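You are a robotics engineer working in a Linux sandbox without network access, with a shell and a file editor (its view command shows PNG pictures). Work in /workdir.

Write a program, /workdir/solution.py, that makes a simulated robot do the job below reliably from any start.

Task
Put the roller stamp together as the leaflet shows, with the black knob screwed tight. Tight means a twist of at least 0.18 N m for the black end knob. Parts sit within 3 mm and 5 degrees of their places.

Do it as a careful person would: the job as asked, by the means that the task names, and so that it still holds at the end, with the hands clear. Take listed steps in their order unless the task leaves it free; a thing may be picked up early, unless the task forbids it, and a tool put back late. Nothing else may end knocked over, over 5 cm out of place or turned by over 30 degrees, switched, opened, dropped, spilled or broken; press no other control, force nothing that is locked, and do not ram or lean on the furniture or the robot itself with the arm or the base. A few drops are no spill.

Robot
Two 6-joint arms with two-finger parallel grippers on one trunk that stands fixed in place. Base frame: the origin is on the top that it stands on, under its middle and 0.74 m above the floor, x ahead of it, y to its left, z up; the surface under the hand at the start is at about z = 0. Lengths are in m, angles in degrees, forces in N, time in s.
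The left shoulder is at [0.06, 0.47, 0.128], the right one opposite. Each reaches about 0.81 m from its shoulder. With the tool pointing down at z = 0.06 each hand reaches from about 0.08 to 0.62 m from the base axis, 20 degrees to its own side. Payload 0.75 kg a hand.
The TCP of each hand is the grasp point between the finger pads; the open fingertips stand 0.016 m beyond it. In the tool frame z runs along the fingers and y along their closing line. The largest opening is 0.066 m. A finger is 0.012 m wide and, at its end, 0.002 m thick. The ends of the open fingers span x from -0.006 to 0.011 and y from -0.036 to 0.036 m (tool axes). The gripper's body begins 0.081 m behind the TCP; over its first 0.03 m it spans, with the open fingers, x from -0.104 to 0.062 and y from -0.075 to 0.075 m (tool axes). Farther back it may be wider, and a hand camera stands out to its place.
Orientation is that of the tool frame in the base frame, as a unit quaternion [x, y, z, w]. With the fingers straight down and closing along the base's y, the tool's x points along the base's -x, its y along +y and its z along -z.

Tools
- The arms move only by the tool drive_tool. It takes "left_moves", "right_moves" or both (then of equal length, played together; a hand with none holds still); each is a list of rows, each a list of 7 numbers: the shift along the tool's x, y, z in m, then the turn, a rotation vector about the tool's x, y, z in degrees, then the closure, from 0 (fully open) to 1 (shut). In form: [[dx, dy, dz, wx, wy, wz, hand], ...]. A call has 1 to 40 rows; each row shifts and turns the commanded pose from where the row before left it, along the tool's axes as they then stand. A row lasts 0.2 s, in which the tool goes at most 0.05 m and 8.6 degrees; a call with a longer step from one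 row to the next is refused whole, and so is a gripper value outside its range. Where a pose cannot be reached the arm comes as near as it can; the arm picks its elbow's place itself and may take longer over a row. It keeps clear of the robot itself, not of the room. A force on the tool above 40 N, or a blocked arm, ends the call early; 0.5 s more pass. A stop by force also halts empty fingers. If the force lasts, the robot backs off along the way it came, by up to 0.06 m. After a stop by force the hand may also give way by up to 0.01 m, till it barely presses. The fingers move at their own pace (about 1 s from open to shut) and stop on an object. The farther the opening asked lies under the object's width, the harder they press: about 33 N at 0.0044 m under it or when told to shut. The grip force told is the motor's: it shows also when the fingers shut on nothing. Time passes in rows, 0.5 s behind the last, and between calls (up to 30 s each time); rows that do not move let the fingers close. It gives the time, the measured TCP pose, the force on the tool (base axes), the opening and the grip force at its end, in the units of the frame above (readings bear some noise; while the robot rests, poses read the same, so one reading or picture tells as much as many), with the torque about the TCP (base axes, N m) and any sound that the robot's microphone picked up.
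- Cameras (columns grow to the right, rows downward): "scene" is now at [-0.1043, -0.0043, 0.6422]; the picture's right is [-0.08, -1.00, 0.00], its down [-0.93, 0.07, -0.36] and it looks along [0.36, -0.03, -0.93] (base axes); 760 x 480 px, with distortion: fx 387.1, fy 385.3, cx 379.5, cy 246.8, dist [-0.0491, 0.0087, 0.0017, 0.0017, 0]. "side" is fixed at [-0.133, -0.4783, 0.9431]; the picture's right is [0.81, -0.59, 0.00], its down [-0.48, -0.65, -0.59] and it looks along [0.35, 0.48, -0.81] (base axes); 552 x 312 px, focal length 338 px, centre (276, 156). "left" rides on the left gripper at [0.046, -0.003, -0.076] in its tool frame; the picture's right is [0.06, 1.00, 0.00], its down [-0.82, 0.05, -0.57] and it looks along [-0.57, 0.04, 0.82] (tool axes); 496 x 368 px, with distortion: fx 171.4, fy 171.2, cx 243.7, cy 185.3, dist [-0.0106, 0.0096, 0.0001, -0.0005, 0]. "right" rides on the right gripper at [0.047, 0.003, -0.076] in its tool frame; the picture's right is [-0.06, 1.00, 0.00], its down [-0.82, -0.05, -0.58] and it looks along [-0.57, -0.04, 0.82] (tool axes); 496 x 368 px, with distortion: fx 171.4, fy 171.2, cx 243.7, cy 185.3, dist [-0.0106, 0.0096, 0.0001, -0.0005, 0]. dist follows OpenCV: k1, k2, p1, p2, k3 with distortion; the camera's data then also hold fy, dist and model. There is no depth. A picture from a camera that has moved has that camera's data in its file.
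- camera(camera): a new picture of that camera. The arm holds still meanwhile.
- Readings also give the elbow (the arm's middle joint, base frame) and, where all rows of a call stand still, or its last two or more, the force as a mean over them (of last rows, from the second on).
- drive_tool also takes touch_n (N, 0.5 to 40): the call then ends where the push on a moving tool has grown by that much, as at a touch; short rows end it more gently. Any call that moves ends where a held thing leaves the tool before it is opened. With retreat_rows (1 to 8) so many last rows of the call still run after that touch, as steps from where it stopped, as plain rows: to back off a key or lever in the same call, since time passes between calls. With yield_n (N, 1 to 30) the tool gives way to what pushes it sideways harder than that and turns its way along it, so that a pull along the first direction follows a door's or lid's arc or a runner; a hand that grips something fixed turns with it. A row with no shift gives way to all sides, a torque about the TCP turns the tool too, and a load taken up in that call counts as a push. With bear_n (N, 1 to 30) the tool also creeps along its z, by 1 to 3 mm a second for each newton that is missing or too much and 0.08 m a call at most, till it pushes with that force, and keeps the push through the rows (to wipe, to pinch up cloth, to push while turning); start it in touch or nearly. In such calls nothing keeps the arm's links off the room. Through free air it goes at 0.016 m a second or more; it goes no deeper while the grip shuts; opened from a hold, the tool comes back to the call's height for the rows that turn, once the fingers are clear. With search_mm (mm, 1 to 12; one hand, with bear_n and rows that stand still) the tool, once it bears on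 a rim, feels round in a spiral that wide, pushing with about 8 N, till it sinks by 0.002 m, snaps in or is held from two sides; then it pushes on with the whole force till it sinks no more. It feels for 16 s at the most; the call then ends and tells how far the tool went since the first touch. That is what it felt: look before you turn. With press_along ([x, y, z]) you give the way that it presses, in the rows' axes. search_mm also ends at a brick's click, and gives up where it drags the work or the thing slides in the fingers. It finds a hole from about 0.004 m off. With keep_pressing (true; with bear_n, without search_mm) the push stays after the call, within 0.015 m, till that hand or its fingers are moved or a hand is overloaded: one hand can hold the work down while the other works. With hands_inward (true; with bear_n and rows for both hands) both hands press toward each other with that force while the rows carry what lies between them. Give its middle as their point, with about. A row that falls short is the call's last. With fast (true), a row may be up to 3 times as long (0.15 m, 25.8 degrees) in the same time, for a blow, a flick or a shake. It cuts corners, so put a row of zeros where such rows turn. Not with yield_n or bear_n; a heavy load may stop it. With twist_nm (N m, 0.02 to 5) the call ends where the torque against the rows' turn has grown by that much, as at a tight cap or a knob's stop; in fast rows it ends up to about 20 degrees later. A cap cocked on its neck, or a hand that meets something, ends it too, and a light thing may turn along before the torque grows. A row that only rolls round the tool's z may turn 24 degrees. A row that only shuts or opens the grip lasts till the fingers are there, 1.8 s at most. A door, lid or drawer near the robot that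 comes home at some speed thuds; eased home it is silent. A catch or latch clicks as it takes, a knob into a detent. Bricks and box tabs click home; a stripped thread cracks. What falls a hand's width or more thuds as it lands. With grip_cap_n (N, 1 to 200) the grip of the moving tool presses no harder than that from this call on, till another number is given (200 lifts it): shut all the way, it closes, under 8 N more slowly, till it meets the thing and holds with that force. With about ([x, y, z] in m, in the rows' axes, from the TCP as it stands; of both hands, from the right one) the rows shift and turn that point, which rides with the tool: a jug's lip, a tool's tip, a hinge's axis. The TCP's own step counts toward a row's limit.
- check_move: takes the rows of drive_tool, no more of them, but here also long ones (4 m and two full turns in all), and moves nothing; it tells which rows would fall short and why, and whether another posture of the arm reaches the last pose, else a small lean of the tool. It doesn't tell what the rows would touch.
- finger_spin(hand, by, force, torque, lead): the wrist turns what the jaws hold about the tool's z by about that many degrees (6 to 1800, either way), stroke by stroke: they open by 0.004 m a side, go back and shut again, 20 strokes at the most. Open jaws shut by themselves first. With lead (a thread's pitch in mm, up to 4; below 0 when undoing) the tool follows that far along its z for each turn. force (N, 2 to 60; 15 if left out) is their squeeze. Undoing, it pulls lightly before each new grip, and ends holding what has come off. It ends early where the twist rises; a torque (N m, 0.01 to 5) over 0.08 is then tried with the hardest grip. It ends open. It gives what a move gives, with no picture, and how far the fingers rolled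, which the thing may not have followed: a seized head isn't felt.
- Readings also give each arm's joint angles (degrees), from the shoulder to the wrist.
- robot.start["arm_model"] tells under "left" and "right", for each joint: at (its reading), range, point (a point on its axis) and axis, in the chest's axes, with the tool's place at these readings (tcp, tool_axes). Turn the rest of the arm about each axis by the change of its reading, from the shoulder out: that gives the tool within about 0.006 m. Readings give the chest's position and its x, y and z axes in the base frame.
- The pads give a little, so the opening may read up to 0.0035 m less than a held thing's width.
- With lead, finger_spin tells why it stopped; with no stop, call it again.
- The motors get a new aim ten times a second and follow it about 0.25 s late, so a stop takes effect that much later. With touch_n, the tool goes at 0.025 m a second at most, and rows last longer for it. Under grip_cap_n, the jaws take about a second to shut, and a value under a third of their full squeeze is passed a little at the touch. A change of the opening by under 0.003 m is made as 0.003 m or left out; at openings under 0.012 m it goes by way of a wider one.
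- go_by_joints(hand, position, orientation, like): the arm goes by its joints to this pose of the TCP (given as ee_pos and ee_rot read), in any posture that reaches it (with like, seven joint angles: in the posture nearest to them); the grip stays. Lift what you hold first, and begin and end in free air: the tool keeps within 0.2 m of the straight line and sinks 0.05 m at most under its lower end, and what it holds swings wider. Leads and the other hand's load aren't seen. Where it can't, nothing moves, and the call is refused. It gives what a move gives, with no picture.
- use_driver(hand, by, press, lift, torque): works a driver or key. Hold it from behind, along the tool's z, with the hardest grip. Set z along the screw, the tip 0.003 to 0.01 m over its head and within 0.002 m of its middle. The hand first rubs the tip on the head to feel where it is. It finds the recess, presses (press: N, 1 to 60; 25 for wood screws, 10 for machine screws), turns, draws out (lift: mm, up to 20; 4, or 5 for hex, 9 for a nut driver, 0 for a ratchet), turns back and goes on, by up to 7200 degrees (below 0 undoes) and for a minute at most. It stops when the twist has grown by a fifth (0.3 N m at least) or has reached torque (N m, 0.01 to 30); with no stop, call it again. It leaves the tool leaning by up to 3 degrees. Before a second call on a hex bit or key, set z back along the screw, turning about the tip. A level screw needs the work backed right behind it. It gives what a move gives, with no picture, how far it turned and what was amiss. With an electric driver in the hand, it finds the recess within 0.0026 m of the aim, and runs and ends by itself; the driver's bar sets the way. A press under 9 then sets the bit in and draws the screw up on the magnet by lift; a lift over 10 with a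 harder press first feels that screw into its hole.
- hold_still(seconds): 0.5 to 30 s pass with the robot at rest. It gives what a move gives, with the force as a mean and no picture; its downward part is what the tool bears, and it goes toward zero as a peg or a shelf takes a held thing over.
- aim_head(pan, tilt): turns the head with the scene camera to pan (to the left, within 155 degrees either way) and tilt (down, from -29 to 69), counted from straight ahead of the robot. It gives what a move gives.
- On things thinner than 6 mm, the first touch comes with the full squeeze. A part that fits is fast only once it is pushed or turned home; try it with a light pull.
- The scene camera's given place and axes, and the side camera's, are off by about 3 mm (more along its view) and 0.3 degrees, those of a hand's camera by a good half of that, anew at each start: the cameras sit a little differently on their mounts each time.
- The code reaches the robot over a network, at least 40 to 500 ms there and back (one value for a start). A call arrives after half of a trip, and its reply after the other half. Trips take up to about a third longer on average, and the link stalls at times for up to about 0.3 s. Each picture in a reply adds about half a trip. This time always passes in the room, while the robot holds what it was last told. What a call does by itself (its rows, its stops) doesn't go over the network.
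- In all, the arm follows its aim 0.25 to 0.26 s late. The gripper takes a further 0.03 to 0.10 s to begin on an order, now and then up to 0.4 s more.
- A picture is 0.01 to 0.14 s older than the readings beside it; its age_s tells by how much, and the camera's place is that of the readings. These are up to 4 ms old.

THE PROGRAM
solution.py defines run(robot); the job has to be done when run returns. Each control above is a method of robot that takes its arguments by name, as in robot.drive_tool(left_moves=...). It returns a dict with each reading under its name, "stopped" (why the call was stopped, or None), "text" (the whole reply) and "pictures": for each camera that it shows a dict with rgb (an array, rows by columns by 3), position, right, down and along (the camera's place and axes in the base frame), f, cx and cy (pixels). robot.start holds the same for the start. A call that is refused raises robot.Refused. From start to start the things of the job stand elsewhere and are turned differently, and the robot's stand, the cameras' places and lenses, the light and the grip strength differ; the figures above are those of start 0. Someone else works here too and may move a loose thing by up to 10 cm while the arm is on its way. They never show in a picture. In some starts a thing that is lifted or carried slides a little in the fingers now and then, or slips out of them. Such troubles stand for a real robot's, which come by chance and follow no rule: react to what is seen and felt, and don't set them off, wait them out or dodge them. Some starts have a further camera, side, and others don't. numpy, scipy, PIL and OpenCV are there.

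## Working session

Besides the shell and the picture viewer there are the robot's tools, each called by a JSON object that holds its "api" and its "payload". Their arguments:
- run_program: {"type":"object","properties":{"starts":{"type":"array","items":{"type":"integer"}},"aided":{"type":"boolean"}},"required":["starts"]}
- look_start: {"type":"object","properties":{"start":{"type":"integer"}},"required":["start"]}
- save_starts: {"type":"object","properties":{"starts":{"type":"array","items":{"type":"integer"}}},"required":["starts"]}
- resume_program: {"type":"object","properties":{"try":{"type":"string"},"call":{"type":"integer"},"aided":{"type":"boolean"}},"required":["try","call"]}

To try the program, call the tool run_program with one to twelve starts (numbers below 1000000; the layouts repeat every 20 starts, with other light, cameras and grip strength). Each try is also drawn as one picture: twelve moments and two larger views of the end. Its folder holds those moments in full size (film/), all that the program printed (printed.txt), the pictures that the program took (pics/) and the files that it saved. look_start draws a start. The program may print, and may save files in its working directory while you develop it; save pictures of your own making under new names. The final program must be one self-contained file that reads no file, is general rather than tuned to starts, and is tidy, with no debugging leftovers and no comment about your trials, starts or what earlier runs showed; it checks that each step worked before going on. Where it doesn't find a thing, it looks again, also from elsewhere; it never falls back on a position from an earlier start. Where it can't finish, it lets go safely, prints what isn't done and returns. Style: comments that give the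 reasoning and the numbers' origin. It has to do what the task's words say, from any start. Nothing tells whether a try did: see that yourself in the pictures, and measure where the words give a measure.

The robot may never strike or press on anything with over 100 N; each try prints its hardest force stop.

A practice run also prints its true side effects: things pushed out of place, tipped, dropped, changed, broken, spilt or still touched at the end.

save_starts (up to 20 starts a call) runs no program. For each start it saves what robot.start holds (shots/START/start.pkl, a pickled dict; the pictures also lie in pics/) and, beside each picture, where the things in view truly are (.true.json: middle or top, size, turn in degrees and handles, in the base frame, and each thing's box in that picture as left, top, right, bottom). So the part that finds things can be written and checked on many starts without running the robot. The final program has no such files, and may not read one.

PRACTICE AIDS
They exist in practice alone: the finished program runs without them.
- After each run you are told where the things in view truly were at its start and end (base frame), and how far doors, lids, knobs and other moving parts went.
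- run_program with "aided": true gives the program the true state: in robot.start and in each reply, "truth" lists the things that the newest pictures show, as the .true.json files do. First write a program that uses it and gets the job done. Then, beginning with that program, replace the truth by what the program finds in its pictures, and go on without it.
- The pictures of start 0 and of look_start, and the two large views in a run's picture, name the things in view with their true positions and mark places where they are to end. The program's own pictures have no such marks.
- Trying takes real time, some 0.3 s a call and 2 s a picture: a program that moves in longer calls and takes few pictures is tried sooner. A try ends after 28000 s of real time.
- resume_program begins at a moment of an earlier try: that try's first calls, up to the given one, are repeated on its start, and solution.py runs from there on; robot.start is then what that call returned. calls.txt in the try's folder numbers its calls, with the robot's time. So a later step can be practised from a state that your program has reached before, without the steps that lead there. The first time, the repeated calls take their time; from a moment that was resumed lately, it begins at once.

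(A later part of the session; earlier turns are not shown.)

{"api": "run_program", "payload": {"starts": [1], "aided": true}}

```text
start 1: the program ran to its end; ended at 482 s after 354 calls; force stops 0; side effects: none; picture: runs/010_start1/film.png
truly, at the start (base frame, m): roller stamp body middle [0.187, 0.054, 0.036], turned -142.0 degrees; teal dot wheel middle [0.203, 0.326, 0.014], turned -66.0 degrees; white spacer middle [0.274, -0.16, 0.01], turned 66.0 degrees; yellow star wheel middle [0.337, 0.296, 0.015], turned 105.0 degrees; white spacer middle [0.297, -0.254, 0.013], turned -113.0 degrees; pink heart wheel middle [0.217, 0.189, 0.015], turned -140.0 degrees; side plate middle [0.201, -0.217, 0.012], turned 59.0 degrees; black end knob middle [0.181, -0.332, 0.017], turned -66.0 degrees; spacer board middle [0.254, -0.256, 0.009], turned -94.0 degrees; roller stamp leaflet middle [0.519, -0.103, 0.133], turned -90.0 degrees; wheel board middle [0.262, 0.225, 0.005], turned -95.0 degrees
truly, at the end (base frame, m): roller stamp body middle [0.233, 0.065, 0.036], turned -122.0 degrees; teal dot wheel middle [0.208, 0.024, 0.01], turned -124.0 degrees; white spacer middle [0.274, -0.16, 0.01], turned 66.0 degrees; yellow star wheel middle [0.337, 0.296, 0.015], turned 105.0 degrees; white spacer middle [0.297, -0.254, 0.013], turned -113.0 degrees; pink heart wheel middle [0.217, 0.189, 0.015], turned -140.0 degrees; side plate middle [0.201, -0.217, 0.012], turned 59.0 degrees; black end knob middle [0.181, -0.332, 0.017], turned -66.0 degrees; spacer board middle [0.254, -0.256, 0.009], turned -94.0 degrees; wheel board middle [0.262, 0.225, 0.005], turned -95.0 degrees; roller stamp leaflet middle [0.519, -0.103,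 0.133], turned -90.0 degrees
.8, 10.0]
  to 49 [-5.7   9.75 55.75] [1.0, -7.8, 12.4]
  [74] held  score 0.54 n 120 at [6.49 0.1  8.54] tilt 146.3 | moved [ 0.03 -0.01  0.03  0.34 -0.35  0.1 ]
  [75] body body score 0.15 n 93 at [198.87  25.65   2.07] tilt 1.0 | err [-3.85  1.61  2.07] true tilt 0 yaw err -3.2 | moved [ 0.99 -1.17 -0.11  0.05  0.08 -0.14]
after [-5.11  7.91 55.58]
  [76] held  score 0.53 n 120 at [6.51 0.1  8.48] tilt 146.5 | moved [ 0.02  0.   -0.06 -0.35  0.16 -0.1 ]
  [77] body body score 0.17 n 87 at [199.67  25.79   2.3 ] tilt 1.1 | err [-5.73  2.21  2.3 ] true tilt 0 yaw err -4.2 | moved [0.8  0.15 0.24 0.   0.03 0.04]
  [78] held  score 0.53 n 120 at [6.47 0.11 8.58] tilt 146.3 | moved [-0.04  0.01  0.1   0.05 -0.16  0.02]
  [79] body body score 0.17 n 93 at [200.13  25.9    2.45] tilt 1.1 | err [-5.27  2.31  2.45] true tilt 0 yaw err -3.8 | moved [ 0.46  0.1   0.14 -0.    0.02  0.4 ]
  to 61 [-2.65  3.38 57.33] [-0.3, 0.2, 2.3]
  [80] held  score 0.53 n 120 at [6.49 0.12 8.54] tilt 146.4 | moved [ 0.01  0.01 -0.04  0.13  0.11  0.04]
  [81] body body score 0.29 n 96 at [201.22  26.24   2.46] tilt 1.2 | err [-1.49  2.2   2.46] true tilt 0 yaw err -1.9 | moved [1.1  0.35 0.01 0.05 0.14 0.92]
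  to 52 [-1.81  1.96 47.64] [0.9, -3.7, 2.2]
  [82] held  score 0.43 n 120 at [6.42 0.13 8.66] tilt 146.7 | moved [-0.07  0.01  0.13  0.15  0.34  0.04]
  [83] body body score 0.24 n 88 at [202.44  27.32   2.95] tilt 1.3 | err [-1.27  1.28  2.95] true tilt 0 yaw err -1.3 | moved [1.22 1.08 0.49 0.07 0.13 0.53]
  to 40 [-2.37  2.39 29.49] [0.2, -1.0, 2.5]
  [84] held  score 0.41 n 120 at [6.34 0.12 8.83] tilt 148.1 | moved [-0.08 -0.01  0.17  0.06  1.39  0.02]
  [85] body body score 0.23 n 84 at [202.81  27.09   3.05] tilt 1.3 | err [-1.91  1.05  3.05] true tilt 0 yaw err -1.1 | moved [ 0.36 -0.23  0.1   0.07  0.07  0.25]
  to 25 [-3.07  2.77 20.59] [0.2, -4.9, 1.4]
  [86] held  score 0.34 n 120 at [6.29 0.13 8.92] tilt 149.4 | moved [-0.06  0.01  0.09 -0.26  1.22 -0.07]
  [87] body body score 0.20 n 71 at [202.85  27.46   3.18] tilt 1.3 | err [-3.55  0.88  3.18] true tilt 0 yaw err -2.0 | moved [0.04 0.38 0.13 0.14 0.07 0.04]
  to 10 [-4.17  3.69  4.26] [-1.1, -9.1, 3.3]
  [88] held  score 0.34 n 120 at [6.3  0.15 8.88] tilt 149.4 | moved [ 0.01  0.01 -0.03 -0.32 -0.03 -0.08]
  [89] body body score 0.19 n 70 at [202.9   27.56   3.24] tilt 1.4 | err [-2.82  0.52  3.24] true tilt 0 yaw err -1.0 | moved [0.05 0.09 0.05 0.05 0.03 0.01]
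  to 4.5 [-4.38  3.88  4.12] [0.1, -7.4, 9.2]
```

```bash
cd /workdir; cat runs/010_start1/printed.txt | cut -c1-200 | grep -v -e held -e find
```

```text
   board 0 0 0.33 88 [-19.48 -15.72   0.48  -2.05   3.1    3.7 ]
   board 1 0 0.31 122 [ 1.02 -0.1   0.08 -0.31  0.28  0.02]
   board 2 0 0.27 121 [ 0.14 -0.17  0.03  0.22 -0.71  0.06]
   board 3 0 0.31 73 [-0.09 -0.36  0.74 -0.29 -0.02  0.  ]
   board 3 1 0.0 0 [0. 0. 0. 0. 0. 0.]
   board 4 0 0.34 105 [-0.08 -0.42  0.08 -0.1   0.01  0.04]
   board 4 1 0.0 0 [0. 0. 0. 0. 0. 0.]
   board 5 0 0.36 97 [ 0.69 -0.07  1.13  0.04  0.04  0.01]
   board 5 1 0.0 0 [0. 0. 0. 0. 0. 0.]
   board 6 0 0.0 0 [0. 0. 0. 0. 0. 0.]
   board 6 1 0.26 125 [ 2.71  2.2  -0.5  -0.01 -0.22  0.33]
   board 7 0 0.27 43 [-0.82  0.11 -0.53 -0.09  0.01  0.02]
   board 7 1 0.13 23 [-0.09 -0.05  0.03 -0.01  0.03  0.12]
   board 8 0 0.31 110 [ 0.17  0.01 -1.14 -0.49 -0.19  0.1 ]
   board 8 1 0.0 0 [0. 0. 0. 0. 0. 0.]
calibrated left 9 0.038 [ 1.07  0.15 -0.22 -4.57  0.07 -1.29] [-0.    0.46 -0.41 -0.52 -0.7  -0.  ]
  [0] first teal wheel score 0.63 n 120 at [204.94 329.14  13.09] tilt 20.0 | err [ 1.94  3.14 -0.91] true tilt 20
  [1] second teal wheel score 0.61 n 240 at [204.18 329.19  13.63] tilt 20.6 | err [ 1.18  3.19 -0.37] true tilt 20
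   grip: cost 0.52 tilt 21 open 0.058800000000000005 in hand 0
  [2] approach teal wheel score 0.60 n 360 at [204.68 328.87  13.76] tilt 20.7 | err [ 1.68  2.87 -0.24] true tilt 20 | moved [ 0.5  -0.32  0.12 -0.08 -0.48  0.18] | 0.59
  [3] approach teal wheel score 0.58 n 360 at [204.5  328.82  13.55] tilt 20.5 | err [ 1.5   2.82 -0.45] true tilt 20 | moved [-0.17 -0.06 -0.2   0.22  0.31 -0.12] | 0.56
  [4] approach teal wheel score 0.56 n 360 at [204.57 328.74  13.65] tilt 20.5 | err [ 1.57  2.74 -0.35] true tilt 20 | moved [ 0.07 -0.07  0.1   0.01  0.75 -0.28] | 0.55
   closed: width 44.3 force 19.0
  [7] body body score 0.49 n 53 at [152.33  26.76  -0.2 ] tilt 0.0 | err [ 2.37  1.7  -0.2 ] true tilt 0 yaw err 1.1 | moved [-1.35 -1.83 -0.2  -0.02 -0.03  1.46]
  [9] body body score 0.51 n 48 at [152.29  26.66  -0.4 ] tilt 0.0 | err [ 2.33  1.59 -0.4 ] true tilt 0 yaw err 1.1 | moved [-0.04 -0.11 -0.2  -0.01 -0.01 -0.01]
=== offset (0, 0)
  [11] body body score 0.50 n 47 at [152.48  26.85  -0.66] tilt 0.1 | err [ 2.52  1.78 -0.66] true tilt 0 yaw err 0.9 | moved [ 0.19  0.19 -0.25 -0.02  0.02 -0.16]
  [13] body body score 0.32 n 47 at [153.06  25.72  -1.06] tilt 0.0 | err [-0.42  0.29 -1.06] true tilt 0 yaw err -0.2 | moved [ 0.57 -1.13 -0.41  0.03  0.04 -0.16]
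before [-5.38  0.89 53.21]
  to 58 [-5.42  0.77 49.82] [0.5, -7.1, 0.3]
  to 55 [-5.15  2.21 49.84] [0.6, 1.9, -2.4]
  to 52 [-4.22  3.62 49.49] [0.5, 0.9, -0.3]
  to 49 [-4.92  2.13 46.3 ] [1.0, -2.9, 1.7]
  [15] body body score 0.24 n 108 at [155.57  26.82  -0.76] tilt 0.2 | err [-0.43  2.03 -0.76] true tilt 0 yaw err -1.2 | moved [2.51 1.11 0.31 0.03 0.13 0.04]
after [-1.21  1.21 45.57]
=== offset (1, 0)
  [17] body body score 0.32 n 101 at [156.47  28.13  -0.44] tilt 0.2 | err [-1.01  0.71 -0.44] true tilt 0 yaw err -0.3 | moved [ 0.9   1.31  0.31  0.02  0.03 -0.09]
  [19] body body score 0.27 n 108 at [156.99  27.96  -0.36] tilt 0.2 | err [-1.01  1.17 -0.36] true tilt 0 yaw err -1.0 | moved [ 0.52 -0.17  0.09  0.04  0.02  0.3 ]
before [-3.26  1.01 52.32]
  to 58 [-4.23  1.09 50.87] [0.3, -4.1, -1.6]
  to 55 [-2.32  1.33 49.9 ] [0.4, 2.5, -1.4]
  to 52 [-2.38  1.57 47.51] [0.2, -4.0, 1.0]
  to 49 [-3.38  0.67 45.01] [0.6, 2.0, 0.6]
  [21] body body score 0.33 n 109 at [159.15  28.64  -0.46] tilt 0.2 | err [ 2.68  1.21 -0.46] true tilt 0 yaw err 0.5 | moved [ 2.17  0.67 -0.1  -0.27 -0.07  0.47]
after [-0.06 -0.16 44.75]
=== offset (-1, 0)
  [23] body body score 0.36 n 97 at [160.89  29.59   0.26] tilt 0.3 | err [1.42 0.16 0.26] true tilt 0 yaw err 1.0 | moved [ 1.74  0.95  0.72 -0.04 -0.02  0.53]
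  [25] body body score 0.44 n 100 at [162.75  29.71  -0.19] tilt 0.3 | err [ 3.27  0.28 -0.19] true tilt 0 yaw err 1.7 | moved [ 1.85  0.12 -0.45 -0.1  -0.09  0.71]
before [-3.5   3.11 57.74]
  to 58 [-3.74  3.17 57.34] [1.6, -6.0, 5.5]
  to 55 [-4.29  3.59 57.26] [0.5, -6.2, 10.0]
  to 52 [-4.4   3.78 57.32] [-0.6, -5.0, 14.6]
  to 49 [-4.43  3.97 56.47] [-1.9, 2.2, 18.8]
  [27] body body score 0.47 n 100 at [164.95  29.6   -0.27] tilt 0.5 | err [ 2.95  0.81 -0.27] true tilt 0 yaw err 1.1 | moved [ 2.2  -0.1  -0.08 -0.12 -0.15  0.39]
after [-1.97  2.41 56.83]
=== offset (0, 1)
  [29] body body score 0.43 n 94 at [166.5   30.08  -0.17] tilt 0.5 | err [ 1.97  1.92 -0.17] true tilt 0 yaw err 0.2 | moved [ 1.55  0.48  0.1  -0.03  0.01  0.05]
  [31] body body score 0.41 n 103 at [167.36  29.89  -0.93] tilt 0.7 | err [ 2.84  1.72 -0.93] true tilt 0 yaw err 0.3 | moved [ 0.87 -0.2  -0.76 -0.13 -0.11  0.13]
before [-3.51  3.28 58.87]
  to 58 [-3.21  3.62 58.  ] [0.7, -6.3, 6.2]
  to 55 [-3.89  4.06 58.16] [-0.4, -2.9, 7.0]
  to 52 [-4.48  5.06 57.88] [-2.7, -1.0, 19.0]
  to 49 [-4.82  5.58 57.65] [-2.1, -0.9, 22.0]
  [33] body body score 0.45 n 99 at [169.9   29.4   -1.39] tilt 0.9 | err [ 2.83  1.85 -1.39] true tilt 0 yaw err -0.4 | moved [ 2.54 -0.48 -0.46 -0.19 -0.09  0.32]
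after [-1.92  3.24 58.32]
=== offset (0, -1)
  [35] body body score 0.40 n 92 at [172.63  29.98  -0.87] tilt 0.9 | err [ 2.    2.03 -0.87] true tilt 0 yaw err -0.7 | moved [ 2.73  0.58  0.52 -0.04  0.12  0.71]
  [37] body body score 0.43 n 93 at [173.12  29.69  -1.21] tilt 0.9 | err [ 2.49  1.75 -1.21] true tilt 0 yaw err -0.4 | moved [ 0.49 -0.29 -0.33 -0.    0.02  0.27]
before [-3.5   2.01 58.45]
  to 58 [-3.73  2.36 58.68] [0.4, -6.7, 7.6]
  to 55 [-3.94  3.04 58.79] [-1.3, -3.2, 9.4]
  to 52 [-4.68  3.94 58.46] [-0.9, 3.0, 17.9]
  to 49 [-5.19  4.58 58.19] [-0.7, -3.5, 21.7]
  [39] body body score 0.43 n 94 at [175.68  29.88  -1.28] tilt 1.0 | err [ 3.05  1.94 -1.28] true tilt 0 yaw err -0.4 | moved [ 2.56  0.19 -0.08 -0.09  0.02  0.02]
after [-2.32  2.75 58.32]
=== offset (2, 0)
  [41] body body score 0.22 n 95 at [177.08  29.73  -0.69] tilt 0.9 | err [ 0.32  1.97 -0.69] true tilt 0 yaw err -1.9 | moved [ 1.41 -0.15  0.6   0.03  0.05  0.46]
  [43] body body score 0.45 n 99 at [179.13  29.72  -0.69] tilt 1.0 | err [ 2.36  1.95 -0.69] true tilt 0 yaw err -0.9 | moved [ 2.04 -0.01 -0.   -0.08  0.03  1.05]
before [-0.87  2.33 55.28]
  to 58 [-1.16  2.37 53.78] [0.1, 1.0, 0.4]
  to 55 [-1.1   1.46 51.69] [0.5, -2.8, 1.2]
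  to 52 [-2.22  2.04 49.02] [0.0, -3.1, 2.6]
  to 49 [-1.11  2.45 47.72] [-0.9, 10.0, 1.1]
  [45] body body score 0.46 n 101 at [181.15  29.24  -0.98] tilt 1.1 | err [ 1.8   2.04 -0.98] true tilt 0 yaw err -1.1 | moved [ 2.02 -0.48 -0.3  -0.08 -0.04  0.8 ]
after [ 1.19  0.73 47.58]
=== offset (-2, 0)
  [47] body body score 0.31 n 84 at [181.97  29.19  -0.32] tilt 1.0 | err [ 0.62  0.   -0.32] true tilt 0 yaw err -0.5 | moved [ 0.83 -0.04  0.66  0.04 -0.    0.53]
  [49] body body score 0.31 n 88 at [182.93  29.6    0.02] tilt 1.0 | err [0.58 0.41 0.02] true tilt 0 yaw err -0.2 | moved [ 0.95  0.4   0.35 -0.01  0.03  0.31]
before [-4.51  3.2  59.14]
  to 58 [-5.34  4.08 57.36] [0.4, -9.4, 5.7]
  to 55 [-5.57  4.28 57.44] [0.8, -7.2, 7.8]
  to 52 [-5.66  4.87 57.51] [0.9, -6.6, 11.5]
  to 49 [-5.55  5.26 57.4 ] [-1.7, -4.0, 20.2]
  [51] body body score 0.46 n 93 at [185.68  29.54  -0.17] tilt 1.1 | err [ 1.74  1.91 -0.17] true tilt 0 yaw err -0.4 | moved [ 2.75 -0.06 -0.19 -0.06  0.13  0.79]
after [-2.5   2.99 57.34]
=== offset (0, 2)
  [53] body body score 0.25 n 89 at [186.48  29.08   0.2 ] tilt 1.0 | err [-1.68  1.55  0.2 ] true tilt 0 yaw err -1.9 | moved [ 0.8  -0.46  0.37  0.04  0.02  0.56]
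  [55] body body score 0.24 n 95 at [188.4   29.84   0.87] tilt 1.0 | err [0.24 2.31 0.87] true tilt 0 yaw err -1.6 | moved [1.92 0.76 0.67 0.06 0.12 0.31]
before [-4.11  4.6  56.62]
  to 58 [-4.84  5.96 56.45] [1.2, -3.9, 5.5]
  to 55 [-4.99  6.27 56.49] [1.3, -0.2, 6.2]
  to 52 [-5.01  6.45 56.52] [0.0, -6.1, 9.6]
  to 49 [-5.29  7.   56.16] [-1.7, 1.8, 19.5]
  [57] body body score 0.31 n 94 at [190.35  29.17   0.97] tilt 1.0 | err [0.56 2.17 0.97] true tilt 0 yaw err -1.4 | moved [ 1.95 -0.68  0.09  0.05  0.19  1.12]
after [-3.07  4.61 55.99]
=== offset (0, -2)
  [59] body body score 0.38 n 91 at [191.25  30.2    1.67] tilt 1.0 | err [-0.54  1.21  1.67] true tilt 0 yaw err -1.0 | moved [0.9  1.03 0.7  0.   0.03 0.44]
  [61] body body score 0.39 n 89 at [191.47  29.99   1.74] tilt 0.9 | err [-0.32  1.    1.74] true tilt 0 yaw err -0.7 | moved [ 0.22 -0.21  0.07  0.06  0.05  0.26]
before [-4.35  1.07 56.59]
  to 58 [-4.69  2.37 55.72] [1.6, -3.4, 4.7]
  to 55 [-5.15  2.73 56.  ] [1.5, -1.0, 6.2]
  to 52 [-5.29  3.17 55.98] [0.4, -5.5, 10.7]
  to 49 [-5.33  3.62 55.73] [0.1, -1.5, 17.5]
  [63] body body score 0.40 n 91 at [191.95  29.48   1.61] tilt 0.9 | err [0.16 0.49 1.61] true tilt 0 yaw err -0.4 | moved [ 0.48 -0.51 -0.13  0.07  0.08  0.32]
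after [-4.26  2.6  55.49]
=== offset (3, 0)
  [65] body body score 0.29 n 94 at [193.39  29.69   2.35] tilt 0.9 | err [-2.04  1.22  2.35] true tilt 0 yaw err -1.0 | moved [1.44 0.21 0.74 0.03 0.02 0.38]
  [67] body body score 0.33 n 95 at [193.82  28.64   2.28] tilt 0.8 | err [-1.24  1.67  2.28] true tilt 0 yaw err -1.4 | moved [ 0.43 -1.06 -0.07  0.09  0.05  0.59]
before [-2.54  1.87 52.61]
  to 58 [-0.94  3.83 52.53] [-1.2, 6.9, -0.5]
  to 55 [-1.35  3.21 48.21] [1.2, -6.2, 0.9]
  to 52 [-1.85  2.66 46.11] [0.2, -2.4, 0.8]
  to 49 [-1.37  3.77 43.86] [0.5, 2.1, 0.6]
  [69] body body score 0.29 n 98 at [194.29  27.73   1.69] tilt 0.8 | err [-0.77  1.77  1.69] true tilt 0 yaw err -1.0 | moved [ 0.47 -0.9  -0.59  0.1   0.13  0.46]
after [-1.08  2.37 43.68]
=== offset (0, 3)
  [71] body body score 0.22 n 89 at [195.64  27.01   1.83] tilt 0.9 | err [-2.74  1.04  1.83] true tilt 0 yaw err -2.3 | moved [ 1.35 -0.72  0.14  0.04  0.09  0.67]
  [73] body body score 0.31 n 95 at [197.87  26.81   2.17] tilt 1.0 | err [-0.5   1.84  2.17] true tilt 0 yaw err -1.1 | moved [ 2.24 -0.2   0.34  0.02  0.16  1.21]
before [-3.7   6.72 56.56]
  to 58 [-4.3   7.81 55.47] [1.2, -4.3, 4.5]
  to 55 [-4.51  8.2  55.53] [2.1, -9.3, 8.7]
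  to 52 [-4.48  8.39 55.8 ] [0.4, -5.8, 10.0]
  to 49 [-5.7   9.75 55.75] [1.0, -7.8, 12.4]
  [75] body body score 0.15 n 93 at [198.87  25.65   2.07] tilt 1.0 | err [-3.85  1.61  2.07] true tilt 0 yaw err -3.2 | moved [ 0.99 -1.17 -0.11  0.05  0.08 -0.14]
after [-5.11  7.91 55.58]
  [77] body body score 0.17 n 87 at [199.67  25.79   2.3 ] tilt 1.1 | err [-5.73  2.21  2.3 ] true tilt 0 yaw err -4.2 | moved [0.8  0.15 0.24 0.   0.03 0.04]
  [79] body body score 0.17 n 93 at [200.13  25.9    2.45] tilt 1.1 | err [-5.27  2.31  2.45] true tilt 0 yaw err -3.8 | moved [ 0.46  0.1   0.14 -0.    0.02  0.4 ]
  to 61 [-2.65  3.38 57.33] [-0.3, 0.2, 2.3]
  [81] body body score 0.29 n 96 at [201.22  26.24   2.46] tilt 1.2 | err [-1.49  2.2   2.46] true tilt 0 yaw err -1.9 | moved [1.1  0.35 0.01 0.05 0.14 0.92]
  to 52 [-1.81  1.96 47.64] [0.9, -3.7, 2.2]
  [83] body body score 0.24 n 88 at [202.44  27.32   2.95] tilt 1.3 | err [-1.27  1.28  2.95] true tilt 0 yaw err -1.3 | moved [1.22 1.08 0.49 0.07 0.13 0.53]
  to 40 [-2.37  2.39 29.49] [0.2, -1.0, 2.5]
  [85] body body score 0.23 n 84 at [202.81  27.09   3.05] tilt 1.3 | err [-1.91  1.05  3.05] true tilt 0 yaw err -1.1 | moved [ 0.36 -0.23  0.1   0.07  0.07  0.25]
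  to 25 [-3.07  2.77 20.59] [0.2, -4.9, 1.4]
  [87] body body score 0.20 n 71 at [202.85  27.46   3.18] tilt 1.3 | err [-3.55  0.88  3.18] true tilt 0 yaw err -2.0 | moved [0.04 0.38 0.13 0.14 0.07 0.04]
  to 10 [-4.17  3.69  4.26] [-1.1, -9.1, 3.3]
  [89] body body score 0.19 n 70 at [202.9   27.56   3.24] tilt 1.4 | err [-2.82  0.52  3.24] true tilt 0 yaw err -1.0 | moved [0.05 0.09 0.05 0.05 0.03 0.01]
  to 4.5 [-4.38  3.88  4.12] [0.1, -7.4, 9.2]
```

```bash
cd /workdir; grep held runs/010_start1/printed.txt | head -12| cut -c1-160; cat > dev/mv.py <<'E'
import pickle,numpy as np,sys
np.set_printoptions(precision=2, suppress=True, linewidth=220)
L,_=pickle.load(open(sys.argv[1]+'/log.pkl','rb'))
D=np.pi/180
for l in L[int(sys.argv[2]):int(sys.argv[3])]:
    print(l['side'][0],l['t'],l['n'],'dq',np.round((l['last']-l['first'])/D,1),'lag',(l['cmd']-l['q'])/D,'err',np.round(l['err']/np.r_[[1e-3]*3,[D]*3],1),l['F'])
E
python dev/mv.py runs/010_start1 0 70
```

```text
  [5] held  score 0.41 n 120 at [ 5.37  0.05 12.05] tilt 178.2 | moved [ 2.37  0.05 -0.25 -0.35  1.76  0.  ]
  [6] held  score 0.43 n 120 at [ 5.38 -0.   12.33] tilt 178.5 | moved [ 0.01 -0.05  0.28 -0.2  -0.38  0.  ]
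  [8] held  score 0.45 n 120 at [ 5.45 -0.03 12.28] tilt 178.9 | moved [ 0.07 -0.02 -0.04 -0.05 -0.4   0.  ]
  [10] held  score 0.44 n 120 at [ 5.5  -0.03 12.51] tilt 179.3 | moved [ 0.05 -0.01  0.23 -0.13 -1.13 -0.  ]
  [12] held  score 0.42 n 120 at [ 5.04  0.   10.22] tilt 160.9 | moved [ -0.46   0.03  -2.29   0.39 -18.91   0.04]
  [14] held  score 0.42 n 120 at [ 5.03  0.04 10.27] tilt 152.6 | moved [-0.01  0.04  0.05  0.01 -8.34 -0.01]
  [16] held  score 0.45 n 120 at [ 4.96  0.04 10.34] tilt 155.1 | moved [-0.07 -0.    0.07  0.81  2.49  0.17]
  [18] held  score 0.46 n 120 at [ 5.08  0.05 10.13] tilt 156.4 | moved [ 0.13  0.01 -0.21  0.96  1.36  0.19]
  [20] held  score 0.42 n 120 at [ 5.04  0.04 10.18] tilt 153.1 | moved [-0.04 -0.01  0.05  0.09 -3.31  0.01]
  [22] held  score 0.47 n 120 at [ 5.03  0.02 10.2 ] tilt 155.3 | moved [-0.01 -0.02  0.03  0.16  2.23  0.04]
  [24] held  score 0.47 n 120 at [ 5.08  0.03 10.12] tilt 154.0 | moved [ 0.06  0.01 -0.08  0.04 -1.33  0.01]
  [26] held  score 0.45 n 120 at [5.51 0.08 9.67] tilt 152.2 | moved [ 0.43  0.05 -0.46  0.6  -1.73  0.14]
l 1.1 2 dq [-0.3 -7.3  8.8  0.1 -2.6 -0.2] lag [-0.46 -0.58  0.53  0.15 -0.11 -0.32] err [ 0.5 -1.1  0.6 -0.  -0.1 -0.1] [7.0, -1.5, 3.1]
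r 2.8 4 dq [-15.9 -14.2  18.5   0.   -5.4 -15.7] lag [-0.06 -0.22  0.08 -0.24  0.02 -0.11] err [-1.2  0.4  0.2  0.4 -0.2 -0.1] [6.4, 0.9, 3.4]
l 8.8 9 dq [49.2  4.4  5.1  0.  -9.5 49.3] lag [ 0.58  0.42 -0.73  0.75 -0.21  0.59] err [ 1.7  4.  -2.5  0.8 -0.1 -0.1] [-3.1, 4.6, -1.8]
l 11.9 8 dq [  0.3  -0.1  -0.3   4.5   0.3 -47.1] lag [-0.   -0.67 -0.5   1.06  0.09 -0.77] err [ 1.   1.5 -1.2  0.8 -0.5  0.1] [1.7, -1.8, -2.4]
l 15.2 9 dq [ -0.9  -0.2   0.1   1.3  -0.3 -51.2] lag [-0.52 -0.6   0.3   0.98 -0.08 -0.82] err [ 0.9  1.  -0.7  0.6 -0.6  0.1] [0.7, -1.7, 0.1]
l 22.8 30 dq [ -0.4   3.4   8.1   0.9 -11.8 179.3] lag [-0.32 -0.08  0.22  0.88  0.29  0.23] err [ 1.6  1.1 -4.3  0.7 -0.2 -0.4] [-0.4, -0.7, 3.2]
l 27.1 13 dq [-10.7   5.5  -5.2  18.2  10.5 -76.5] lag [-0.29 -0.01 -0.44  1.04  0.44 -0.65] err [ 1.9  2.  -4.4  1.  -0.3  0. ] [-5.3, 2.9, -0.7]
l 30.8 10 dq [ 10.4 -18.3  19.6 -16.4 -32.8 -54.2] lag [ 0.34 -0.87  0.26  0.8  -0.   -0.74] err [ 1.8  2.2 -2.4  0.7 -0.3  0.1] [4.4, -4.3, 0.4]
l 32.6 1 dq [ 0.  -0.8 -1.   0.   1.7 -0. ] lag [ 0.32 -0.67 -0.73  0.99  0.24 -0.1 ] err [ 1.1  2.9 -2.5  0.8 -0.4 -0.4] [1.2, 0.3, -3.6]
l 35.6 11 dq [ 24.1  42.8 -63.8   1.6  40.3 -16.2] lag [ 0.15 -0.37 -0.86  1.16  0.23 -0.71] err [  2.2   2.  -10.3   1.5  -0.6   0.3] [-3.0, 10.3, -2.2]
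l 36.7 1 dq [-0.1 -0.9 -0.5  1.   0.1 -0.5] lag [-0.33 -1.61 -0.43  1.04 -0.03 -0.21] err [ 2.1  1.2 -9.3  1.4 -0.5 -0.2] [-1.3, 3.3, -2.6]
l 41.6 16 dq [-0.4 -1.1  0.1  0.9 -0.3 90. ] lag [-0.31 -1.54 -0.34  1.17  0.33  0.22] err [  2.5   2.1 -12.2   1.5  -0.6  -0.1] [2.2, -6.2, -0.8]
l 42.7 1 dq [-0.1 -1.  -0.7  1.   0.4 -0. ] lag [-0.24 -1.51 -0.97  0.92  0.2  -0.29] err [  2.1   2.6 -11.2   1.6  -0.3  -0. ] [-0.9, 0.9, -4.0]
l 43.7 1 dq [ 0.  -1.  -0.6  0.8  0.1 -0. ] lag [-0.08 -1.49 -0.79  1.01  0.19 -0.3 ] err [  2.6   2.  -10.1   1.4  -0.5  -0. ] [-0.3, -0.6, -3.1]
l 44.9 1 dq [ 0.  -0.9 -0.4  0.9  0.1 -0. ] lag [ 0.15 -1.48 -0.68  1.05  0.09 -0.27] err [ 2.7  1.9 -9.5  1.4 -0.5 -0.1] [-0.3, 2.7, -3.4]
l 45.9 1 dq [ 0.  -0.9 -0.3  0.9 -0.  -0. ] lag [ 0.16 -1.46 -0.65  1.12  0.17 -0.27] err [ 3.1  1.1 -9.2  1.2 -0.7 -0.1] [2.0, -3.8, -1.5]
l 51.0 16 dq [ 0.  -0.3  2.7  0.9 -3.4 90.2] lag [ 0.21 -0.89  0.15  1.17  0.14  0.26] err [ 3.   1.1 -4.1  0.6 -0.9 -0.2] [0.8, -4.3, 2.6]
l 58.5 28 dq [ -73.6  -39.5   32.9    1.1    6.3 -163.7] lag [-0.33  0.35 -0.46  0.03  0.17 -0.61] err [ 0.3 -0.9 -1.5 -0.1  0.2  0.3] [-5.1, 0.5, -4.0]
l 61.0 8 dq [ 44.  -10.1  29.6  -0.1 -19.7  -1.2] lag [ 0.21  0.01  0.25  0.74  0.22 -0.28] err [ 2.1  1.7 -2.7  0.8 -0.3  0.1] [0.6, 0.2, 2.4]
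l 62.3 2 dq [-0.   4.1  5.4  0.9 -9.9 -0.5] lag [-0.21  0.29  0.06  1.14  0.24 -0.68] err [ 1.4  2.9 -2.4  0.8 -0.4 -0.1] [-0.8, -1.6, 3.4]
l 68.8 23 dq [  -8.8    1.5    1.    13.8    7.4 -135.8] lag [-0.29  0.05  0.34  0.92  0.89 -0.69] err [ 2.7  1.1 -2.8  0.6 -0.6  0.1] [-0.5, -1.5, 1.8]
l 72.9 3 dq [-0.  -6.2 -6.3 -0.9 12.2  2.7] lag [ 0.03 -0.26 -0.96  0.53  1.13  0.03] err [ 1.   1.3 -2.5  0.2 -1.  -0.1] [0.7, -0.1, -3.6]
l 76.2 12 dq [-13.7 -13.7  10.5  11.3 -11.1  68. ] lag [-0.33 -0.08  0.01  0.66  0.6   0.46] err [ 0.9  1.4 -0.8  0.2 -1.  -0.2] [4.2, -1.6, 1.4]
l 77.8 3 dq [ -0.1   9.2   8.    5.2 -14.9  -8.2] lag [ 0.27  0.4   0.19  0.78  0.49 -0.31] err [ 0.9  2.  -1.9  0.5 -0.4 -0.1] [0.5, 1.6, 2.6]
l 78.8 1 dq [ 0.  -0.1 -0.2  0.6  0.6 -0.1] lag [ 0.16 -0.29 -0.54  0.56  0.51 -0.22] err [ 0.7  0.9 -0.3  0.2 -0.6 -0.2] [-0.5, -0.7, -4.0]
l 80.8 3 dq [ 1.7  3.6  1.5  2.7 -5.  -1.4] lag [0.71 0.06 0.24 0.27 0.48 0.59] err [ 1.5  2.1 -2.3  0.3 -0.3 -0.2] [1.5, 1.7, 3.2]
l 81.8 1 dq [ 0.5 -0.5 -0.1  0.1  0.6  0.8] lag [ 0.63 -0.38 -0.47  0.26  0.64  0.78] err [ 2.5  1.3  0.1  0.  -0.8 -0. ] [1.0, 0.5, -3.4]
l 82.9 1 dq [ 0.4  0.2 -0.1  0.1  0.5  0.5] lag [ 0.41 -0.13 -0.38  0.33  0.53  0.67] err [ 0.9  1.1 -2.4  0.4  0.  -0.2] [-3.2, 1.9, -0.9]
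l 84.0 1 dq [ 0.2 -0.7  0.   0.2  0.4  0.4] lag [ 0.44 -0.64 -0.29  0.05  0.6   0.56] err [ 2.2  0.1 -0.1 -0.1 -0.5  0.1] [2.0, -0.1, -2.5]
l 85.0 1 dq [ 0.2 -0.1  0.  -0.1  0.5  0.3] lag [ 0.44 -0.44  0.19 -0.04  0.8   0.58] err [ 2.1  0.9 -0.3  0.  -0.8  0.1] [5.3, 0.0, 0.1]
l 86.8 2 dq [ 1.3  3.3  0.5  2.1 -2.6 -1.3] lag [ 0.48 -0.16  0.41  0.36  0.75  0.18] err [ 2.6  1.4 -2.4  0.4 -0.4 -0. ] [1.0, 1.5, 4.0]
l 87.9 1 dq [ 0.2 -0.7  0.   0.2  0.9  0.4] lag [ 0.49 -1.05  0.39  0.3   0.66  0.79] err [ 1.8  1.2 -1.7  0.3 -0.3 -0.2] [3.2, -1.2, -3.0]
l 88.9 1 dq [ 0.2 -0.5  0.   0.1  0.6  0.5] lag [ 0.49 -1.04  0.38  0.29  0.65  0.79] err [ 1.7  1.2 -1.7  0.3 -0.3 -0.2] [3.4, -1.6, -2.7]
l 90.0 1 dq [ 0.2 -0.5  0.   0.1  0.6  0.5] lag [ 0.49 -1.06  0.39  0.29  0.61  0.78] err [ 1.6  1.2 -1.8  0.3 -0.3 -0.2] [4.4, -1.1, -2.8]
l 91.0 1 dq [ 0.2 -0.5  0.   0.1  0.5  0.5] lag [ 0.49 -1.05  0.38  0.28  0.6   0.78] err [ 1.5  1.2 -1.8  0.3 -0.2 -0.2] [2.8, -1.3, -2.7]
l 92.7 1 dq [-0.5  0.2 -0.5  0.4  1.5 -0.4] lag [ 0.1   0.08 -0.38  0.42  0.59  0.01] err [ 1.8  1.8 -1.8  0.3 -0.2  0.1] [-4.3, 0.0, 0.6]
l 93.8 1 dq [ 0.4 -0.5  0.   0.3  0.5  0.3] lag [ 0.59 -0.65 -0.27  0.2   0.6   0.65] err [ 2.9  0.8 -0.1  0.  -0.6  0.1] [0.6, -0.5, -3.5]
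l 94.8 1 dq [ 0.3 -0.1  0.1  0.   0.5  0.4] lag [ 0.38 -0.48  0.47  0.66  0.72  0.03] err [ 3.2  1.   0.2  0.2 -0.8  0.2] [4.6, -0.2, -3.0]
l 95.9 1 dq [ 0.1  0.1  0.1  0.5  0.6 -0.2] lag [ 0.34  0.23  0.37  0.64  0.42 -0.15] err [ 0.8  1.5 -1.5  0.4 -0.2 -0.2] [0.0, -0.9, 2.8]
l 97.0 1 dq [ 0.1 -0.3 -0.   0.5  0.3  0.1] lag [ 0.34 -0.76  0.21  0.41  0.5   0.51] err [ 0.9  1.1 -1.2  0.3 -0.3 -0.2] [3.6, 0.5, -3.1]
l 100.3 3 dq [ 0.  -4.3 -2.  -3.3  5.5  4.5] lag [ 0.68 -0.24 -0.57  0.57  0.56  0.56] err [ 2.1  2.9 -0.4  0.4 -0.9 -0.2] [-0.2, 2.1, -5.1]
l 102.3 3 dq [ 0.  -9.8 -9.  -5.6 17.2  9.3] lag [ 0.11 -0.3  -0.95  0.2   1.04  0.31] err [ 0.5  1.  -2.3  0.2 -0.7 -0. ] [0.6, 1.2, -3.8]
l 105.4 11 dq [ 53.1  54.1 -61.9 -18.7  15.   -1.8] lag [ 0.11 -0.01 -1.44  0.98  0.59 -0.97] err [ 1.9  4.  -9.9  1.3 -0.8  0.3] [-2.1, 8.1, -1.5]
l 106.5 1 dq [-0.1 -0.6 -1.1  1.1  0.5 -0.7] lag [-0.37 -1.28 -1.    1.39  0.22 -0.48] err [ 2.6  3.3 -8.9  1.4 -0.9 -0.2] [-1.2, -0.6, -2.3]
l 107.5 1 dq [-0.1 -0.7 -0.6  1.2  0.1 -0.2] lag [-0.35 -1.27 -0.95  1.37  0.21 -0.47] err [ 2.7  3.2 -8.6  1.4 -0.9 -0.2] [0.6, -0.7, -3.5]
l 108.6 1 dq [-0.1 -0.7 -0.6  1.2  0.1 -0.2] lag [-0.35 -1.25 -0.94  1.37  0.23 -0.47] err [ 2.7  3.  -8.4  1.3 -0.9 -0.2] [-0.8, -0.9, -2.7]
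l 109.6 1 dq [-0.1 -0.7 -0.6  1.2  0.1 -0.2] lag [-0.37 -1.21 -0.91  1.4   0.25 -0.48] err [ 2.7  2.8 -8.   1.3 -1.  -0.2] [-0.2, 0.0, -2.9]
l 111.3 1 dq [ 0.   0.8  1.1  1.1 -2.7  1.4] lag [ 0.44 -0.18 -0.05  1.14 -0.03  0.02] err [ 4.2  3.3 -7.9  1.3 -0.7  0.1] [1.3, -0.4, 7.2]
l 112.4 1 dq [ 0.2 -0.7 -0.4  1.   0.1 -0.2] lag [ 0.35 -1.25 -0.81  1.23  0.15 -0.55] err [ 3.8  3.2 -7.7  1.3 -0.8  0.1] [0.3, 2.3, -3.6]
l 113.5 1 dq [ 0.1 -0.7 -0.4  1.1  0.  -0.3] lag [ 0.33 -1.23 -0.79  1.26  0.17 -0.56] err [ 3.8  3.  -7.5  1.2 -0.8  0.1] [1.1, -0.7, -2.4]
l 114.5 1 dq [ 0.1 -0.7 -0.4  1.1  0.1 -0.3] lag [ 0.33 -1.27 -0.76  1.26  0.15 -0.56] err [ 3.8  3.  -7.7  1.2 -0.8  0.1] [0.6, -1.0, -2.1]
l 115.6 1 dq [ 0.1 -0.7 -0.4  1.1  0.1 -0.3] lag [ 0.33 -1.26 -0.74  1.26  0.15 -0.56] err [ 3.8  2.9 -7.5  1.2 -0.8  0.1] [0.9, -1.2, -1.7]
l 117.2 1 dq [ 0.1 -0.2  0.   0.9 -0.5 -0.2] lag [ 0.5  -0.74 -0.33  0.87  0.09 -0.3 ] err [ 4.4  0.6 -1.8  0.2 -0.7  0.1] [0.9, -1.8, 1.1]
l 118.3 1 dq [ 0.3 -0.2 -0.1  0.7  0.2 -0. ] lag [ 0.48 -0.74 -0.46  1.09  0.09 -0.33] err [ 4.7  1.6 -2.   0.5 -0.8  0. ] [0.5, 2.7, -0.6]
l 119.3 1 dq [ 0.2 -0.2 -0.1  0.9 -0.  -0.1] lag [ 0.33 -0.78 -0.42  1.1  -0.12 -0.33] err [ 3.6  1.4 -2.1  0.5 -0.8 -0.1] [-1.3, 7.6, -0.2]
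l 120.4 1 dq [ 0.1 -0.2 -0.   1.  -0.1 -0.1] lag [ 0.33 -0.77 -0.41  1.1  -0.17 -0.33] err [ 3.6  1.3 -2.   0.5 -0.8 -0.1] [-1.6, 6.8, -1.7]
l 121.5 1 dq [ 0.1 -0.2 -0.   1.  -0.1 -0.1] lag [ 0.33 -0.78 -0.4   1.1  -0.16 -0.33] err [ 3.6  1.2 -2.   0.5 -0.8 -0.1] [-0.6, 6.2, -1.2]
l 123.7 4 dq [ 0.3  1.   0.9  0.1 -1.6  0.4] lag [ 0.56  0.24  0.11  0.99 -0.04  0.41] err [ 4.8  2.4 -3.7  0.7 -0.7 -0.1] [0.1, -0.1, 11.0]
l 124.9 2 dq [ 0.3 -0.3 -0.3  0.8  0.1  0.2] lag [ 0.51 -0.88 -0.64  1.18  0.07  0.3 ] err [ 5.   2.8 -3.9  0.8 -0.8 -0.1] [0.3, 2.6, 0.1]
l 126.2 2 dq [ 0.3 -0.3 -0.3  1.  -0.   0.1] lag [ 0.4  -0.86 -0.67  1.5   0.26  0.03] err [ 5.4  1.6 -3.9  0.5 -1.2 -0.1] [1.8, -1.0, 2.9]
l 127.5 2 dq [ 0.2 -0.3 -0.3  1.3  0.4 -0.2] lag [ 0.39 -0.85 -0.66  1.4   0.32 -0.29] err [ 5.   2.  -3.7  0.6 -1.1 -0.2] [0.7, -1.5, 1.8]
l 128.7 2 dq [ 0.1 -0.3 -0.3  1.3  0.2 -0. ] lag [ 0.42 -0.86 -0.64  1.32  0.37 -0.27] err [ 4.9  1.7 -3.7  0.5 -1.  -0.2] [0.0, 4.1, -0.5]
l 130.8 3 dq [  6.9   7.2  -9.6 -14.4  12.9   9.9] lag [ 0.51 -0.41 -0.98  0.86  0.49  0.25] err [ 5.2  3.  -9.5  1.3 -0.8 -0.2] [-0.9, 9.0, -0.9]
l 132.3 3 dq [ 0.3 -1.  -0.6  1.   0.4 -0. ] lag [ 0.42 -1.64 -0.7   1.26  0.17  0.09] err [ 4.9  2.6 -9.   1.4 -1.  -0.1] [0.6, 0.3, -3.1]
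l 133.8 3 dq [ 0.2 -1.1 -0.3  1.1  0.1 -0.1] lag [ 0.37 -1.67 -0.63  1.24  0.08 -0.39] err [ 4.4  2.5 -8.9  1.4 -1.  -0.1] [-0.1, 1.7, -2.7]
l 135.4 3 dq [ 0.1 -1.1 -0.2  1.1 -0.  -0.1] lag [ 0.38 -1.63 -0.61  1.26  0.38 -0.4 ] err [ 4.7  0.7 -8.9  0.9 -1.  -0.2] [0.9, -7.4, -1.7]
l 136.8 3 dq [ 0.1 -1.1 -0.2  1.1  0.5 -0.2] lag [ 0.38 -1.57 -0.62  1.26  0.05 -0.28] err [ 4.6  2.5 -8.   1.4 -1.  -0.2] [0.2, 3.4, -2.1]
l 138.8 5 dq [ 0.1 -0.8  0.   1.1 -0.5  0.1] lag [ 0.35 -1.42 -0.2   1.35  0.23 -0.06] err [ 4.5  2.7 -8.4  1.1 -1.1 -0.1] [0.5, -7.1, 0.3]
l 140.9 6 dq [ 0.1 -0.7 -0.3  1.2 -0.1 -0.2] lag [ 0.35 -1.2  -0.68  1.51  0.15 -0.42] err [ 5.2  1.4 -5.4  0.8 -1.2 -0.2] [0.6, 1.9, -2.4]
l 142.5 4 dq [ 0.1 -0.5 -0.   1.3 -0.2 -0. ] lag [ 0.36 -0.99 -0.43  1.51  0.19 -0.3 ] err [ 5.4 -0.2 -2.7  0.3 -1.2 -0.4] [0.5, 0.9, -0.3]
```

View /workdir/runs/010_start1/fits0.jpg

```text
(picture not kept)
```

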